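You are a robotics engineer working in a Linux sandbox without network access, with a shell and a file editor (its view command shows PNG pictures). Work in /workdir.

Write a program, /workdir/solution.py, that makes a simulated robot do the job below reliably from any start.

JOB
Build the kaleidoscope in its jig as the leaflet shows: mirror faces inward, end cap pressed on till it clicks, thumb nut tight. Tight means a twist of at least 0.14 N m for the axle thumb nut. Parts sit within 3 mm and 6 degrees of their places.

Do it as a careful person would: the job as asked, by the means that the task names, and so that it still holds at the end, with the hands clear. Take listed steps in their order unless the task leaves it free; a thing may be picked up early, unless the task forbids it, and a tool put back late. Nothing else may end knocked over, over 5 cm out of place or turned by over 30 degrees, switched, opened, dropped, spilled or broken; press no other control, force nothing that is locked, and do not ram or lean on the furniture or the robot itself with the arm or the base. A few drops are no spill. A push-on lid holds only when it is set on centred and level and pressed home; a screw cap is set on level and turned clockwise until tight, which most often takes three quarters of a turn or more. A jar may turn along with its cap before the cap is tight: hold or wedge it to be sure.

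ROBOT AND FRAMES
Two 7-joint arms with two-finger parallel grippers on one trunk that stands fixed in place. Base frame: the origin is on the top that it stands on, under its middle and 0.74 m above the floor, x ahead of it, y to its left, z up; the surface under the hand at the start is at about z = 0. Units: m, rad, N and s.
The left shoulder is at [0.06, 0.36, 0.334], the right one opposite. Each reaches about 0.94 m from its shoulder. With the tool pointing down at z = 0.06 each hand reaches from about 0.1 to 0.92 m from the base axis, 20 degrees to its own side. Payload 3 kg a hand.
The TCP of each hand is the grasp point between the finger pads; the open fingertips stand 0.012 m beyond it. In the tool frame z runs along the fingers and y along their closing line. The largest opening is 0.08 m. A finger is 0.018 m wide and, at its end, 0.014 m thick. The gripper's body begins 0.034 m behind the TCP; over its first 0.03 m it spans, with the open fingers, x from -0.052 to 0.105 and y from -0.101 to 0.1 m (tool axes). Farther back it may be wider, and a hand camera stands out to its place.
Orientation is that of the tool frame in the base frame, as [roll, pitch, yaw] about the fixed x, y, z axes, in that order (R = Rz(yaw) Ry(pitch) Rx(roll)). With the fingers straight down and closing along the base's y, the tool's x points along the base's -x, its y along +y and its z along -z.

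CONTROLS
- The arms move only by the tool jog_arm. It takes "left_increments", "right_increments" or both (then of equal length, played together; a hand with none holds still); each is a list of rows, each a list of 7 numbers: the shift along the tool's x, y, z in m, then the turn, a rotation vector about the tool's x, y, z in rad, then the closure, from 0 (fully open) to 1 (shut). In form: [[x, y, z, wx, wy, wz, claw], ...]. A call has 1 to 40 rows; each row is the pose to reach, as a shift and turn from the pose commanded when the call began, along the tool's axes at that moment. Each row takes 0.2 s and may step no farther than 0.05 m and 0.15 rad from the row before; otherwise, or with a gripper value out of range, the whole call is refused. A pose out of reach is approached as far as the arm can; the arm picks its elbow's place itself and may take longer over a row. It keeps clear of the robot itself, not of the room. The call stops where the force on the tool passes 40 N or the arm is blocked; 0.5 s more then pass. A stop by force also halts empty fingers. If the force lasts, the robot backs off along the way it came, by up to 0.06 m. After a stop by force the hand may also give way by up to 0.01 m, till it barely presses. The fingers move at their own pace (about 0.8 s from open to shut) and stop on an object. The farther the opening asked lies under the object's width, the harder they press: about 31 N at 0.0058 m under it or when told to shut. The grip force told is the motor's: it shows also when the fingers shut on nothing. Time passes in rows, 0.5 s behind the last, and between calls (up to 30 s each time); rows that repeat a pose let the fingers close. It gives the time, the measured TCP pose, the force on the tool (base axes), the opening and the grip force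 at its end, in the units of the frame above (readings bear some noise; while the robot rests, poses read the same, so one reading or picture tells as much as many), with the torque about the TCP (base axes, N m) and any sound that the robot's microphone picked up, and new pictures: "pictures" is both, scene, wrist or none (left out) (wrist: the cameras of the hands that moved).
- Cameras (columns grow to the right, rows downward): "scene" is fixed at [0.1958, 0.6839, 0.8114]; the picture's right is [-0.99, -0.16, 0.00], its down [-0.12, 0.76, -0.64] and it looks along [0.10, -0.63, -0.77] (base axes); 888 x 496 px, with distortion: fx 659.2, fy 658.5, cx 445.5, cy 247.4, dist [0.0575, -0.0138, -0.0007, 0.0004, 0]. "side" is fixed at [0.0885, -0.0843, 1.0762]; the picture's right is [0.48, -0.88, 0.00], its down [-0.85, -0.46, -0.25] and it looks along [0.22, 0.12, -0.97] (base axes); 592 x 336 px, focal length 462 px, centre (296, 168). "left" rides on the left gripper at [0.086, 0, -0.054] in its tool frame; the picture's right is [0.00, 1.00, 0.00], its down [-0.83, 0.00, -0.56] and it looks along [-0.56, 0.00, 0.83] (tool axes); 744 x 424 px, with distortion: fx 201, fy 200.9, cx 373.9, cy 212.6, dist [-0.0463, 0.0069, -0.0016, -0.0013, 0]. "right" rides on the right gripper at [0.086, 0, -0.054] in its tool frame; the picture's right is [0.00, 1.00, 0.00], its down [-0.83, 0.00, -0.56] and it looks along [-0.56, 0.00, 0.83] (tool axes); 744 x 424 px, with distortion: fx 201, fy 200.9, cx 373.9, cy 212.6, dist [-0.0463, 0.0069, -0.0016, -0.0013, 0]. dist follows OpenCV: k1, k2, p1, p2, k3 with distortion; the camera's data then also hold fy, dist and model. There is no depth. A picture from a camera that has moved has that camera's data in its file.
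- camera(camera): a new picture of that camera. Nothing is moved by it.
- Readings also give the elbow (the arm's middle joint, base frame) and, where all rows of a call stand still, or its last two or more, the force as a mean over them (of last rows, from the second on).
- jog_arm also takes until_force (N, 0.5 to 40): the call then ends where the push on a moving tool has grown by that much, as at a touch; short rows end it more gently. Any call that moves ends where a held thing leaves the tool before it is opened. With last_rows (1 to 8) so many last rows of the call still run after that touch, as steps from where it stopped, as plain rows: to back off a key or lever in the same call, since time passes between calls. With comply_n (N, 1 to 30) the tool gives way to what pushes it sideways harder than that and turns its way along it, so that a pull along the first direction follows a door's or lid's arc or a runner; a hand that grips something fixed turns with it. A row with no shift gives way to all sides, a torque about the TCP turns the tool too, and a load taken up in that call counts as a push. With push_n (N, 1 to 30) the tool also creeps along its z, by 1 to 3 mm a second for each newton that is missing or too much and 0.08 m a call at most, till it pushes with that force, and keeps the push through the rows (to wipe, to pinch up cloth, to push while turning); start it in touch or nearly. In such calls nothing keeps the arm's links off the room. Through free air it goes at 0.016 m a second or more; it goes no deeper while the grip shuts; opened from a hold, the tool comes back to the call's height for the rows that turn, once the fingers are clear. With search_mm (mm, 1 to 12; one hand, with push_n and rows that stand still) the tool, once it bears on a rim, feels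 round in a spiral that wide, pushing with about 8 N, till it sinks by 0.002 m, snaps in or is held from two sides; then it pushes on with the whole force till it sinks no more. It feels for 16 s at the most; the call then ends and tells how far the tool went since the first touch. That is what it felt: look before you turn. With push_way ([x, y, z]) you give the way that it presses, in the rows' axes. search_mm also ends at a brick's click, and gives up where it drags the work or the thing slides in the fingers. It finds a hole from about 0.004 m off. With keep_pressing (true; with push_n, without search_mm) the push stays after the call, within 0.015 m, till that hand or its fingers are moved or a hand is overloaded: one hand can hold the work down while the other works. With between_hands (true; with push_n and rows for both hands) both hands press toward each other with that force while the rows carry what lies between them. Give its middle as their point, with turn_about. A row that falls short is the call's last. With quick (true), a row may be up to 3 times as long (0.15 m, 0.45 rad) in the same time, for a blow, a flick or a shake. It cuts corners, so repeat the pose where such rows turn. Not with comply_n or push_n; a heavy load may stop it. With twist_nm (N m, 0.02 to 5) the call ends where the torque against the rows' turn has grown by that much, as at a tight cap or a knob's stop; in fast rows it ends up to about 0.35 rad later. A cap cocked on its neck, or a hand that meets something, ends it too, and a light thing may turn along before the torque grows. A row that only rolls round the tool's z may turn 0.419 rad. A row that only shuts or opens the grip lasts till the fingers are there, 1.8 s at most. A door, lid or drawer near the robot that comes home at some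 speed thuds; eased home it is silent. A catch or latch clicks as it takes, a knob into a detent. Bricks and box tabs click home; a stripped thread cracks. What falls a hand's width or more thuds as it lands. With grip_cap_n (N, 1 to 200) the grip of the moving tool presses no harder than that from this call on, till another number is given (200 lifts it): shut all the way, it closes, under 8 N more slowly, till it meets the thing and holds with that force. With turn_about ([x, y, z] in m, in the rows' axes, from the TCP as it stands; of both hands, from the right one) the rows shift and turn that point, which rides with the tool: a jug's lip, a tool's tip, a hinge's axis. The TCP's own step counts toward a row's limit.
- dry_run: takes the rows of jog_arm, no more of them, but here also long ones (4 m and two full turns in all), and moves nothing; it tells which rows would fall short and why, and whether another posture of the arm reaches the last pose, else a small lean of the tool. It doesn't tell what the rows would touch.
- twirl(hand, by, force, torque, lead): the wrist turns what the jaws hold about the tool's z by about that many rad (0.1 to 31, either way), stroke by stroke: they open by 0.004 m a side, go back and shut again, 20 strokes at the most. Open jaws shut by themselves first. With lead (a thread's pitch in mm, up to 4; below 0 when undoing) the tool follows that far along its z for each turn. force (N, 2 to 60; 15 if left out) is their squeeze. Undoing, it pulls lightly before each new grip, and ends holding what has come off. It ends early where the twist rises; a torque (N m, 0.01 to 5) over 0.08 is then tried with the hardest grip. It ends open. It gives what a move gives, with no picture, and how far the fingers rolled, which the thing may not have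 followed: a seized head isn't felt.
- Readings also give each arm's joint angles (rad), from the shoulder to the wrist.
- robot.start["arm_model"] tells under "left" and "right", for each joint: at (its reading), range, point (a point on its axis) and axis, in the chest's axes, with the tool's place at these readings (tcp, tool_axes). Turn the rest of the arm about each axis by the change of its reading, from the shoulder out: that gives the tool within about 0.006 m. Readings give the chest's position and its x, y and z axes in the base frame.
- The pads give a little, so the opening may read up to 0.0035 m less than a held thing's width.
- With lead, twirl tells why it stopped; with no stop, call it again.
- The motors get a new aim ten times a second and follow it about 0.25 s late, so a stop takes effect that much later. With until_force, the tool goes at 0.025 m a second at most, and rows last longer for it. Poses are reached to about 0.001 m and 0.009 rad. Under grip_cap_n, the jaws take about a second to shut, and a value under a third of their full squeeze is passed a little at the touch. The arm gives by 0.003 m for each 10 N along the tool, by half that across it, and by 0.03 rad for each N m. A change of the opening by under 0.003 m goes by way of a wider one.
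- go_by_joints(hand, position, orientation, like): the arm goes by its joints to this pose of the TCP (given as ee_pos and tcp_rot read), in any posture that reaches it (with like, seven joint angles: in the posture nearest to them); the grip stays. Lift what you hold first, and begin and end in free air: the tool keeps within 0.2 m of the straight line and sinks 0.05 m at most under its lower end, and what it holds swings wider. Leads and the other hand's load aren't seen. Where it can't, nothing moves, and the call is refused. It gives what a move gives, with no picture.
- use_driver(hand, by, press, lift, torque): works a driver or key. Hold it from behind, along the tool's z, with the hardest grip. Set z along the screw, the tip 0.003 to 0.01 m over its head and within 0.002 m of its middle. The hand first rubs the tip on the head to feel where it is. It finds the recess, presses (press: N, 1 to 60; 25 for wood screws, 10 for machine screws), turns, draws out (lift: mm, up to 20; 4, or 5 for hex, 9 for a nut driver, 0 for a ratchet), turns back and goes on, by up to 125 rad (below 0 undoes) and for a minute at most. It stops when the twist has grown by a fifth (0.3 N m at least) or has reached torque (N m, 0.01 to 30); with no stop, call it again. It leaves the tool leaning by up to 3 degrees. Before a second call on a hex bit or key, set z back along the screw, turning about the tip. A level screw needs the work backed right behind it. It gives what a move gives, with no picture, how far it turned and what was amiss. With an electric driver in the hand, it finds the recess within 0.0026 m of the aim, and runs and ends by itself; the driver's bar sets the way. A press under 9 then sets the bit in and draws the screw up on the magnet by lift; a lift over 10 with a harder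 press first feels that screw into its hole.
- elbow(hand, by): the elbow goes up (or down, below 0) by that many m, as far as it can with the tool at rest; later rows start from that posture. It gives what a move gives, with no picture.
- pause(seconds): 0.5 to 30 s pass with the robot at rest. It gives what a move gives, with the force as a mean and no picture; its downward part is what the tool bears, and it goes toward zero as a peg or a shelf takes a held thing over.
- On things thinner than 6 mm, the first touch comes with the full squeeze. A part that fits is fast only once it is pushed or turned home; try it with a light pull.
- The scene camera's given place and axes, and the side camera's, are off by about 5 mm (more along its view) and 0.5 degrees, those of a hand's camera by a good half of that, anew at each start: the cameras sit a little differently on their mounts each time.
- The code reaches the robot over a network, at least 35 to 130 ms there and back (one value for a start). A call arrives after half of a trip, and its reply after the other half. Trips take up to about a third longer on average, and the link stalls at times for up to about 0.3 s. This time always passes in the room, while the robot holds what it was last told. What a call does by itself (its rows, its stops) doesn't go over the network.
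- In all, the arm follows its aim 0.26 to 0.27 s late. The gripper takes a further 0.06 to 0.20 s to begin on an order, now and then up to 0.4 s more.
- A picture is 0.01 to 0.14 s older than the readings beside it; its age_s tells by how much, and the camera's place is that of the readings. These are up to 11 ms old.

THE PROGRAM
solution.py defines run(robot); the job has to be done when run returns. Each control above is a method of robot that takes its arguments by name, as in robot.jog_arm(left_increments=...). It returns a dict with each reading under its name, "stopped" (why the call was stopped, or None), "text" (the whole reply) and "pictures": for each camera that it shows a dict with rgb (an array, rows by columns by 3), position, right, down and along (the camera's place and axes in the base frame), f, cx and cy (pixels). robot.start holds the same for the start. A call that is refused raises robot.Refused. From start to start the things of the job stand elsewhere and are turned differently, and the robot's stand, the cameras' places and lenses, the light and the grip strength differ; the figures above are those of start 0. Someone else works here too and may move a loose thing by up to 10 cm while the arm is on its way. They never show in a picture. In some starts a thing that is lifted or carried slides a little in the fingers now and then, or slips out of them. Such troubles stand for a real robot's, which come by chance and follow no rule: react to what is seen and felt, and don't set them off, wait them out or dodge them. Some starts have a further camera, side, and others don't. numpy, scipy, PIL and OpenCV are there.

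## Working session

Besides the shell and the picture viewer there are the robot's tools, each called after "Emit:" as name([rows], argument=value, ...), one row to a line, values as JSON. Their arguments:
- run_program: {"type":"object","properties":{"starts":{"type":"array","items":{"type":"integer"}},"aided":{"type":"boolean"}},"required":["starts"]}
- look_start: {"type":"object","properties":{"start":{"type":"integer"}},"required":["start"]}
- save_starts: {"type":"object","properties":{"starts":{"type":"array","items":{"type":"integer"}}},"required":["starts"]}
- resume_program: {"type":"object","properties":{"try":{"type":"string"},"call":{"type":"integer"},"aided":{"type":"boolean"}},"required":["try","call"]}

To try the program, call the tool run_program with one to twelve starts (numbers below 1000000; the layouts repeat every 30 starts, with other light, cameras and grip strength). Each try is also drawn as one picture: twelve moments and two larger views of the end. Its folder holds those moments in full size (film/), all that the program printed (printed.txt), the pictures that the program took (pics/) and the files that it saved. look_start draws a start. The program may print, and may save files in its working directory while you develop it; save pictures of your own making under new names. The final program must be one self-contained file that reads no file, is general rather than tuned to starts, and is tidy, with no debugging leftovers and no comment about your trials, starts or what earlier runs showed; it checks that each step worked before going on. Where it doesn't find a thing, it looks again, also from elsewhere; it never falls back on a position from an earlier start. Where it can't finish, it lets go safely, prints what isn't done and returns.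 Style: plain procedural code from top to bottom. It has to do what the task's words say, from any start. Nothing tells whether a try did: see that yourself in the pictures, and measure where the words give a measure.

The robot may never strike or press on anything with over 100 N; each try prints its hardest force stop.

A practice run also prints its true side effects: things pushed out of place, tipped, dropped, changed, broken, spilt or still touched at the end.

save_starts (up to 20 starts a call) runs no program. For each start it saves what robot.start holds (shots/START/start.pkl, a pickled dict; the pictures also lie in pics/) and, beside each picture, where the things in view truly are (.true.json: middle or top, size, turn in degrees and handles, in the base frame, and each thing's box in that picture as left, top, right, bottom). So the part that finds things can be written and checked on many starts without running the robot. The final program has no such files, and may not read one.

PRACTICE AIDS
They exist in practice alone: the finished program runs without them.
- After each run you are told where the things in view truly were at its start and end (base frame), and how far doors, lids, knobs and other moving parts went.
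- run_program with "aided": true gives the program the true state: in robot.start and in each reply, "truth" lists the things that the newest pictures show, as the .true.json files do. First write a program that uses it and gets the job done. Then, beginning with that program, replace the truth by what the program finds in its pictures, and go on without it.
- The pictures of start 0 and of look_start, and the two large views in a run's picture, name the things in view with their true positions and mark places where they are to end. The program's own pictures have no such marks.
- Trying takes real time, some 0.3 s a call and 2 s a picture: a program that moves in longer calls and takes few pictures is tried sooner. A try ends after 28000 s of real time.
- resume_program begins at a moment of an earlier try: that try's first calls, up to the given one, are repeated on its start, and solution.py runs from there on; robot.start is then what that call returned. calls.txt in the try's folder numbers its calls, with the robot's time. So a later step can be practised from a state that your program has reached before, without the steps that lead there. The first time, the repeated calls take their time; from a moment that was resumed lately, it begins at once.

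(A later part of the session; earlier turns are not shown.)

```bash
cd /workdir && cat dev.json && wc src/*.py && cat src/a_head.py src/b_shapes.py src/c_plan.py
```

```text
{"exp":"x_dry.py"}
   68   181  1612 src/a_head.py
  101   765  5520 src/b_shapes.py
  257  1900 14284 src/c_plan.py
  140   632  5209 src/d_move.py
  187  1356 10570 src/e_see.py
  177  1414 10268 src/f_find.py
  151   816  6249 src/g_look.py
  243  1640 12418 src/h_hand.py
  241  1199  9883 src/i_job.py
 1565  9903 76013 total
"""Builds the kaleidoscope in its jig, one hand at a time, guided by that hand's camera and by touch."""
from collections import Counter
from itertools import product
from types import SimpleNamespace

import cv2
import numpy as np
from scipy.ndimage import gaussian_filter1d, maximum_filter1d
from scipy.spatial.transform import Rotation

MM = 0.001
UP = np.array([0.0, 0.0, 1.0])
DOWN = np.diag([-1.0, 1.0, -1.0])

# What the program has learnt so far in this run.
S = SimpleNamespace()


# ---------------------------------------------------------------- poses (4 x 4 matrices)

def rot(axis, degrees):
    return Rotation.from_euler(axis, degrees, degrees=True).as_matrix()


def pose(place=(0, 0, 0), turn=np.eye(3)):
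    result = np.eye(4)
    result[:3, :3], result[:3, 3] = turn, place
    return result


def shifted(poses, by):
    result = np.array(poses)
    result[..., :3, 3] += by
    return result


def apply(frame, points):
    return np.asarray(points) @ frame[:3, :3].T + frame[:3, 3]


def inverse(frames):
    return np.linalg.inv(frames)


def rotvec(turn):
    return Rotation.from_matrix(turn).as_rotvec()


def spin(vector):
    return Rotation.from_rotvec(vector).as_matrix()


def yaw_of(frame):
    return np.degrees(np.arctan2(frame[1, 0], frame[0, 0]))


def heading_of(frame):
    """The direction that a frame's z axis leans in."""
    return np.degrees(np.arctan2(frame[1, 2], frame[0, 2]))


def tilt_of(frame):
    return np.degrees(np.arccos(np.clip(frame[..., 2, 2], -1, 1)))


def unit(vector):
    return vector / (np.linalg.norm(vector, axis=-1, keepdims=True) + 1e-12)


# ---------------------------------------------------------------- shapes (given in mm)

def ring(radius, corners=24, first=0):
    angles = np.radians(first + np.arange(corners) * 360 / corners)
    return radius * np.c_[np.cos(angles), np.sin(angles)]


def triangle(inradius, blunt=0.1):
    """One side faces +x, the apex -x. The corners are cut back by blunt."""
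    half = (np.sqrt(3) * inradius - blunt * 2 / np.sqrt(3))
    return np.concatenate([np.array([[inradius, -half], [inradius, half]]) @ rot('z', turn)[:2, :2].T for turn in (0, 120, 240)])


def oblong(x0, x1, y0, y1):
    return np.array([[x0, y0], [x1, y0], [x1, y1], [x0, y1]], float)


def solid(outline, low, high, tint=None):
    """An upright convex prism. tint weighs red, green and blue so that it outshines what lies behind it."""
    outline, low, high = np.array(outline) * MM, low * MM, high * MM
    sides = np.roll(outline, -1, 0) - outline
    normals = unit(np.c_[sides[:, 1], -sides[:, 0]])
    planes = np.r_[np.c_[normals, np.zeros(len(normals)), (normals * outline).sum(1)], [[0, 0, 1, high], [0, 0, -1, -low]]]
    rim = np.concatenate([corner + np.outer(np.arange(0, 1, 1 / np.ceil(np.linalg.norm(side) / 0.01)), side)
                          for corner, side in zip(outline, sides)])
    levels = np.linspace(low, high, int((high - low) / 0.012) + 2)
    lid = (rim[::2] + outline.mean(0)) / 2
    skin = np.concatenate([np.c_[rim, np.full(len(rim), z)] for z in levels] + [np.c_[lid, np.full(len(lid), high)]])
    return SimpleNamespace(outline=outline, low=low, high=high, round=len(outline) > 8, planes=planes, rim=rim, skin=skin, tint=tint)


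def wheel(pane_tint, hub_tint):
    return [solid(ring(38), 0, 3.3), solid(ring(35.5), 4.1, 4.3, pane_tint), solid(ring(7.75), 4.3, 14.2, hub_tint), solid(ring(2.6), 14.2, 14.3, DARK)]


BOARD_HALF, BOARD_TOP = np.array([0.165, 0.36]), 0.012
AXLE, AXLE_TIP = np.array([0.023, 0.0, 0.0]), 0.2005
# Pictures are balanced so that the board has this colour.
WOOD = np.array([1.15, 1.03, 0.82])
DARK, BRASS, RED, GREEN, GREY = (-0.6, -0.6, -0.6), (0.7, 0.05, -1.05), (0.8, -0.3, -0.5), (-0.8, 0.6, 0.2), (-0.9, 0, 1.25)
HOLDERS = [(-20, y) for y in (130, 195, 260)]
MIRRORS = ['mirror 1', 'mirror 2', 'mirror 3']
# A mirror's frame is at one end, with x out of its dark back.
MIRROR_FOOT = np.array([0, 0, -0.122])
OTHER_END = pose(MIRROR_FOOT, rot('x', 180))
MIRROR_FACE = np.array([(0.001, y, z) for y in (-0.009, 0, 0.009) for z in np.arange(-0.11, 0, 0.02)])
SHAPES = {
    'board': [solid(oblong(-165, 165, -360, 360), 0, 11.3), solid(oblong(-165, 165, -360, 360), 11.8, 12, (1, 0, 0))],
    'jig': [solid(triangle(28.4), 12, 42.5, DARK)] + [solid(oblong(-10, 10, -23, 23) + place, 12, 36) for place in HOLDERS],
    'barrel': [solid(triangle(16.45, 2.6), 12, 122.5, (-0.7, 0, 0.7)), solid(ring(4.5, 6) + (23, 0), 100, 151),
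               solid(ring(2.3) + (23, 0), 151, 200.5, BRASS)],
    'mirror': [solid(oblong(-1, 1, -16, 16), -122, 0, (-0.8, 0.1, -0.8))],
    'fallen mirror': [solid(oblong(-1, 1, -16, 16), -122, 0, GREY)],
    'cap': [solid(triangle(16.7), 0, 17.3, BRASS), solid(ring(12.9), 17.3, 24)],
    'red wheel': wheel((0.4, -0.2, -0.8), None),
    'green wheel': wheel((-1, 0.25, 0.1), BRASS),
    'spacer': [solid(ring(6.85), 0, 10, DARK)],
    'nut': [solid(ring(6.5), 0, 5.2, BRASS), solid(ring(12.2), 5.2, 14.3, BRASS)],
}
# The other loose parts, the easiest to find first: tint, radius, the width and the height at which the fingertips take them,
# and the tilts in degrees at which they may come to rest. PROPPED is the tilt of one that lies on an edge or on something else.
PROPPED = 16
PARTS = {name: SimpleNamespace(tint=tint, radius=radius * MM, width=width * MM, grip_at=grip_at * MM, tilts=tilts)
         for name, tint, radius, width, grip_at, tilts in (
             ('red wheel', RED, 38, 15.5, 6, (0, PROPPED)), ('green wheel', GREEN, 38, 15.5, 6, (0, PROPPED)),
             ('cap', BRASS, 26, 26, 18.7, (0, PROPPED, 90, 119.6, 180)), ('nut', BRASS, 12.3, 25, 2.5, (0, 90, 180, 42.4)),
             ('spacer', DARK, 7, 14, 1.5, (0, 90)))}


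def thing(kind, frame, doubt=(1, 1, 0, 0, 0, 0)):
    """doubt tells how unsure its place is along and about each of the base's axes, compared with the others."""
    return SimpleNamespace(kind=kind, frame=frame, solids=SHAPES[kind], doubt=np.array(doubt))


def skin_of(item):
    return np.concatenate([part.skin for part in item.solids])


def middle_of(item):
    return apply(item.frame, (item.solids[0].low + item.solids[-1].high) / 2 * UP)


def radius_of(name):
    return PARTS[name].radius if name in PARTS else 0.06


def laid(item, place):
    """A thing's frame when it is moved so that its middle is over a place and its lowest point level with that."""
    return shifted(item.frame, np.subtract(place, (*middle_of(item)[:2], apply(item.frame, skin_of(item))[:, 2].min())))


def hand_blocks(opening):
    """The gripper as boxes in the tool frame, each a pair of opposite corners; the two fingertips come first."""
    side = opening / 2 / MM
    blocks = [[(-9, way * side, -8), (9, way * (side + 14), 12)] for way in (1, -1)]
    blocks += [[(-11, way * side, -36), (11, way * (side + 26), -8)] for way in (1, -1)]
    blocks += [[(-21, -103, -64), (21, 103, -33)], [(-30, -99, -102), (30, 99, -62)],
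               [(-55, -21, -105), (-20, 21, -42)], [(68, -23, -70), (106, 23, -42)], [(20, -23, -120), (115, 23, -64)]]
    return np.sort(np.array(blocks, float), axis=1) * MM


# ---------------------------------------------------------------- the arm and what it must keep clear of

# Balls (x, y, z, radius) round the two arm bases, with the margin that the robot keeps from them, and round the post between them.
STAND = np.array([(0.064, y, z, r) for y in (-0.354, 0.354) for z, r in ((0.02, 0.081), (0.08, 0.094), (0.13, 0.092), (0.26, 0.075), (0.33, 0.075))]
                 + [(0.06, y, 0.02, 0.08) for y in (-0.31, 0.31)] + [(0.02, 0, 0.04, 0.08), (0.01, 0, 0.12, 0.06)]
                 + [(0.02 - 0.2 * z, 0, z, 0.03) for z in np.arange(0.2, 1.0, 0.04)])
# The side wall, the back wall and the leaflet as planes (normal, offset) in the board's frame.
ROOM = np.array([(0, 1, 0, -0.59), (-1, 0, 0, -0.41), (-0.866, 0, 0.5, -0.156)])
BOARD_RIM = np.c_[SHAPES['board'][0].rim, np.full(len(SHAPES['board'][0].rim), BOARD_TOP - 0.003)]
CORNERS = np.array(list(product((0, 1), repeat=3)))
# How much of the usual distance from its end stops each joint needs; the elbow's angle does not drift.
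NEED = np.array([1, 1, 1, 0.4, 1, 1, 1])
HOME = np.array([0.4, -0.15, 0.15, 2.2, 0.0, 1.15, -0.8])
OTHER = {'left': 'right', 'right': 'left'}
PARKED = np.array([0.55, -0.4, 0, 1.1, 0, 1.1, -0.8])


def read_arm(start, hand):
    """An arm's model. The two are mirror images, which sense tells apart. mount and balance correct its camera."""
    model, chest = start['arm_model'][hand], np.array(start['chest position'])
    low, high = np.array(model['range']).T
    return SimpleNamespace(hand=hand, at=np.array(model['at']), low=low, high=high, sense=np.sign(model['axis'][0][2]),
                           point=np.array(model['point']) + chest, axis=unit(np.array(model['axis'])),
                           tool=pose(np.array(model['tcp']) + chest, spin(rotvec(np.array(model['tool_axes']).T))),
                           mount=np.eye(4), balance=np.ones(3), calibrated=False, refused=[])


def chain(q):
    """The tool's pose, the joints' places and the joints' axes for each posture in q."""
    turn, shift = np.tile(np.eye(3), (len(q), 1, 1)), np.zeros((len(q), 3))
    points, axes = np.empty((2, len(q), 7, 3))
    for i, (point, axis) in enumerate(zip(S.arm.point, S.arm.axis)):
        points[:, i], axes[:, i] = turn @ point + shift, turn @ axis
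        turn = turn @ spin(np.outer(q[:, i] - S.arm.at[i], axis))
        shift = points[:, i] - turn @ point
    frames = np.tile(np.eye(4), (len(q), 1, 1))
    frames[:, :3, :3], frames[:, :3, 3] = turn, shift
    return frames @ S.arm.tool, points, axes


def follow(q, goals, rounds, margin=0.0):
    """Brings postures to their tool poses by the least joint motion, as the arm does. Also gives the misses."""
    for left in range(rounds, -1, -1):
        tool, points, axes = chain(q)
        miss = np.c_[goals[..., :3, 3] - tool[:, :3, 3], 0.3 * rotvec(goals[..., :3, :3] @ tool[:, :3, :3].transpose(0, 2, 1))]
        if left:
            jacobian = np.concatenate([np.cross(axes, tool[:, None, :3, 3] - points), 0.3 * axes], 2)
            step = (jacobian @ np.linalg.solve(jacobian.transpose(0, 2, 1) @ jacobian + 1e-4 * np.eye(6), miss[..., None]))[..., 0]
            q = np.clip(q + step / np.maximum(1, np.abs(step).max(1, keepdims=True) / 0.4), S.arm.low + margin, S.arm.high - margin)
    return q, np.linalg.norm(miss, axis=1)


def between(first, last, share):
    """Poses on the straight way from first to last."""
    result = shifted(first, share * (last[..., :3, 3] - first[..., :3, 3]))
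    result[..., :3, :3] = first[..., :3, :3] @ spin(share * rotvec(np.swapaxes(first[..., :3, :3], -1, -2) @ last[..., :3, :3]))
    return result


def floor_at(points, border):
    inside = (np.abs(apply(inverse(S.board.frame), points)[..., :2]) < BOARD_HALF + border).all(-1)
    return np.where(inside, BOARD_TOP, 0.0)


def room_gap(points):
    return (apply(inverse(S.board.frame), points) @ ROOM[:, :3].T - ROOM[:, 3]).min(-1)


def obstacles(skip=()):
    """All that stands about, as balls (x, y, z, radius)."""
    points = [apply(item.frame, skin_of(item)) for name, item in S.things.items() if name not in skip]
    points.append(apply(S.board.frame, BOARD_RIM))
    return np.concatenate([S.body] + [np.c_[p, np.zeros(len(p))] for p in points])


def block_gap(frames, block, balls):
    """How far a box, given in each of the frames, stays from the balls."""
    local = (balls[..., :3] - frames[:, None, :3, 3]) @ frames[:, :3, :3]
    beyond = np.abs(local - block.mean(0)) - (block[1] - block[0]) / 2
    return (np.linalg.norm(np.maximum(beyond, 0), axis=-1) + np.minimum(beyond.max(-1), 0) - balls[..., 3]).min(-1)


def hand_gap(tools, opening, skip=(), load=True):
    """How far the gripper, and with load what it holds, stays from the room and the things at each tool pose."""
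    balls, places = obstacles(skip), tools[:, :3, 3]
    outside = np.maximum(places.min(0, initial=9) - balls[:, :3], balls[:, :3] - places.max(0, initial=-9)).max(1) - balls[:, 3]
    balls = balls[(outside < 0.19) | (balls[:, 3] > 0)]
    blocks = [(tools, block) for block in hand_blocks(opening)]
    if load and S.held:
        skin = skin_of(S.held)
        blocks.append((tools @ S.grip, np.array([skin.min(0), skin.max(0)])))
    gap = np.full(len(tools), np.inf)
    for index, (frames, block) in enumerate(blocks):
        corners = block[CORNERS, np.arange(3)] @ frames[:, :3, :3].transpose(0, 2, 1) + frames[:, None, :3, 3]
        height = corners[..., 2] - floor_at(corners, 0.002) + (0.003 if index < 2 else 0)
        gap = np.minimum.reduce([gap, height.min(1), room_gap(corners).min(1), block_gap(frames, block, balls)])
    return gap


def arm_balls(q):
    """The tool's pose in each posture, and balls round the links: two at the shoulder, two on the upper arm, and on to the hand."""
    tools, p, a = chain(q)
    a[:, [2, 4, 5, 6]] *= S.arm.sense
    shoulder, elbow, wrist, knuckle = p[:, 1], p[:, 3], p[:, 4], p[:, 6] - 0.107 * a[:, 6]
    links = [(shoulder + 0.072 * a[:, 1], 0.057), (shoulder - 0.072 * a[:, 1], 0.057),
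             (shoulder + 0.14 * a[:, 2], 0.06), (shoulder + 0.22 * a[:, 2], 0.06),
             (elbow + 0.056 * a[:, 3], 0.06), (elbow - 0.056 * a[:, 3], 0.06),
             (wrist - 0.3 * a[:, 4], 0.06), (wrist - 0.21 * a[:, 4], 0.06),
             (wrist - 0.12 * a[:, 4] + 0.07 * a[:, 5], 0.04), (wrist + 0.075 * a[:, 5], 0.057), (wrist, 0.057),
             (knuckle - 0.035 * a[:, 6], 0.05), (knuckle + 0.02 * a[:, 6], 0.05), (knuckle + 0.08 * a[:, 6], 0.048)]
    return tools, np.stack([np.c_[centre, np.full(len(q), radius)] for centre, radius in links], 1)


def ball_gap(some, others):
    """How far balls stay from other balls, for each posture."""
    some, others = some[..., :, None, :], others[..., None, :, :]
    return (np.linalg.norm(some[..., :3] - others[..., :3], axis=-1) - some[..., 3] - others[..., 3]).min((-1, -2))


def arm_gap(q):
    """How far the arm's links stay from the room, the things and the robot itself in each posture."""
    tools, links = arm_balls(q)
    balls = obstacles()
    balls = np.r_[S.body, balls[(balls[:, 3] == 0) & (balls[:, 2] > 0.1)][::2]]
    off_base = S.body[np.abs(S.body[:, 1] - S.arm.point[0, 1]) > 0.1]
    gaps = [(np.minimum(room_gap(links[:, 2:, :3]), links[:, 2:, 2] - 0.04) - links[:, 2:, 3]).min(1),
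            ball_gap(links[:, 2:8], off_base), ball_gap(links[:, 8:], balls), ball_gap(links[:, 7:], links[:, :2]) - 0.024]
    return np.min(gaps + [block_gap(tools, block, links[:, :4]) - 0.005 for block in hand_blocks(0.08)[4:]], axis=0)


def switch_arm(hand):
    """Plans for that arm from now on, with the other one parked."""
    S.arm = S.arms[OTHER[hand]]
    tools, links = arm_balls(PARKED[None])
    S.body = np.r_[STAND, links[0] + (0, 0, 0, 0.012), [(*apply(tools[0], (0.015, 0, -0.06)), 0.13)]]
    S.arm = S.arms[hand]


def joint_room(q):
    return (np.minimum(q - S.arm.low, S.arm.high - q) / NEED).min(-1)


def trace(q, goals):
    """Where straight moves take the postures q, with the least gap and the least joint travel left on the way."""
    first = chain(q)[0]
    goals = np.broadcast_to(goals, first.shape)
    length = np.linalg.norm(goals[:, :3, 3] - first[:, :3, 3], axis=1) + 0.2 * np.linalg.norm(rotvec((inverse(first) @ goals)[:, :3, :3]), axis=1)
    gap, room = np.full((2, len(q)), np.inf)
    for share in np.linspace(0, 1, int(length.max() / 0.025) + 2)[1:]:
        q, miss = follow(q, between(first, goals, share), 2)
        gap = np.minimum(gap, np.where(miss < 0.003, arm_gap(q), np.inf))
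        room = np.minimum(room, np.where(miss < 0.003, joint_room(q), -1))
    return q, gap, room


def postures(workplaces, entries):
    """Distinct postures at the entries from which the arm can go straight to their workplaces: cost, index and posture."""
    seeds, owners, random = [], [], np.random.default_rng(len(S.arm.refused))
    for index, goal in enumerate(workplaces):
        bearing = S.arm.sense * np.arctan2(*(goal[:2, 3] - S.arm.point[0, :2])[::-1])
        roll = bearing - S.arm.sense * np.radians(yaw_of(goal)) + np.pi
        seeds.append(S.q)
        for swivel, flip in product((-1.1, -0.5, 0.1, 0.6, 1.2), (-2.4, -1.2, 0.0, 1.2, 2.4)):
            seeds.append([bearing - swivel, 0.1, swivel, 2.2, flip, 0.9, (roll + flip + 3.9) % (2 * np.pi) - 3.9])
        seeds += list(random.uniform(S.arm.low, S.arm.high, (300 // len(workplaces) ** 2, 7)) * (0.5, 1, 0.8, 1, 0.7, 1, 1))
        owners += [index] * (len(seeds) - len(owners))
    owners = np.array(owners)
    q, _ = follow(np.array(seeds), workplaces[owners], 14, margin=0.35 * NEED)
    q, miss = follow(q, workplaces[owners], 14, margin=0.12 * NEED)
    q, owners = q[miss < 0.001], owners[miss < 0.001]
    if not len(q):
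        return []
    gap_there = arm_gap(q)
    q, gap, room = trace(q, entries[owners])
    gap = np.minimum(gap, gap_there)
    cost = (40 * np.maximum(0.035 - gap, 0) + 3 * np.maximum(0.3 - room, 0)
            + 0.15 * np.abs(q - S.q).max(1) + 0.2 * np.abs(q - HOME)[:, [2, 4]].sum(1) + np.maximum(np.abs(q[:, 0]) - 1.6, 0))
    result = []
    for i in np.argsort(cost):
        if gap[i] > 0.009 and room[i] > 0.07 and all(np.abs(q[i] - other).max() > 0.25 for other in S.arm.refused + [r[2] for r in result]):
            result.append((cost[i], owners[i], q[i]))
    return result


def joint_way(first, last):
    return first + np.linspace(0, 1, int(np.abs(last - first).max() / 0.05) + 2)[:, None] * (last - first)


def way_is_clear(first, last, opening):
    """Whether the arm may go by its joints between two postures."""
    way = joint_way(first, last)
    if any(np.abs(way[1:] - refused).max(1).min() < 0.08 for refused in S.arm.refused) or arm_gap(way).min() < 0.005:
        return False
    gaps = hand_gap(chain(way)[0], opening)
    return gaps.min() > min(0.02, gaps[0] - 0.002, gaps[-1] - 0.002)


def raised(q, opening):
    """The postures that are passed in lifting the tool straight up, and those of them from which it may swing away."""
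    passed, tool = [q], chain(q[None])[0]
    free = [hand_gap(tool, opening)[0]]
    for lift in (0.05, 0.1, 0.16, 0.24):
        higher, gap, room = trace(passed[-1][None], shifted(tool, lift * UP))
        gaps = hand_gap(np.concatenate([shifted(tool, z * UP) for z in np.arange(0, lift + 0.01, 0.01)]), opening)
        if gap[0] < 0.003 or room[0] < 0.04 or gaps.min() < min(0.003, gaps[0] - 0.001):
            break
        passed.append(higher[0])
        free.append(gaps[-1])
    return passed, [i for i, gap in enumerate(free) if gap >= min(0.012, max(free))]


def winding_way(first, last, opening, patience):
    """The postures between two others on a way that is found by growing a tree of clear moves from each at random, or None."""
    random, trees = np.random.default_rng(0), [[[first]], [[last]]]
    for turn in range(patience):
        own, other = trees[turn % 2], trees[1 - turn % 2]
        target = np.clip(random.normal((own[0][0] + HOME) / 2, 0.9), S.arm.low + 0.15, S.arm.high - 0.15)
        path = min(own, key=lambda path: np.linalg.norm(path[-1] - target))
        q = path[-1] + random.uniform(0.2, 0.9) * unit(target - path[-1])
        before, after = hand_gap(chain(np.array([path[-1], q]))[0], opening)
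        if after > min(before + 0.003, 0.03) and joint_room(q) > 0.1 and way_is_clear(path[-1], q, opening):
            own.append(path + [q])
            for meeting in sorted(other, key=lambda path: np.linalg.norm(path[-1] - q))[:2]:
                if way_is_clear(q, meeting[-1], opening):
                    return (own[-1] + meeting[::-1])[::-1 if turn % 2 else 1][1:-1]
    return None


def route(goal, patience):
    """The postures to pass on the lowest clear route to a posture, or None. With patience it may be a winding one."""
    opening = max(S.width, 0.01)
    (starts, free_starts), (ends, free_ends) = raised(S.q, opening), raised(goal, opening)
    pairs = sorted(product(free_starts, free_ends), key=sum)
    for i, j in pairs:
        if way_is_clear(starts[i], ends[j], opening):
            return starts[1:i + 1] + ends[j::-1]
    for (i, j), via in product(pairs[::-1][:6], (HOME, HOME + (0.3, -0.2, 0, -0.3, 0, 0.4, 0))):
        via = np.r_[via[:6], (starts[i][6] + ends[j][6]) / 2]
        if way_is_clear(starts[i], via, opening) and way_is_clear(via, ends[j], opening):
            return starts[1:i + 1] + [via] + ends[j::-1]
    i, j = pairs[-1]
    middle = winding_way(starts[i], ends[j], opening, patience)
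    return middle and starts[1:i + 1] + middle + ends[j::-1]


def options_for(workplaces, entries, costs, limit):
    """Ways to serve one of the workplaces at a cost under the limit, the best first: cost, index and the posture at the entry."""
    order = [index for index in np.argsort(costs, kind='stable') if costs[index] < limit]
    options = []
    for first in range(0, len(order), 10):
        chunk = np.array(order[first:first + 10])
        if options and options[0][0] < costs[chunk[0]] + 0.4:
            break
        options += [(cost + costs[chunk[i]], chunk[i], q) for cost, i, q in postures(workplaces[chunk], entries[chunk])]
        options.sort(key=lambda option: option[0])
    return [option for option in options if option[0] < limit]
```

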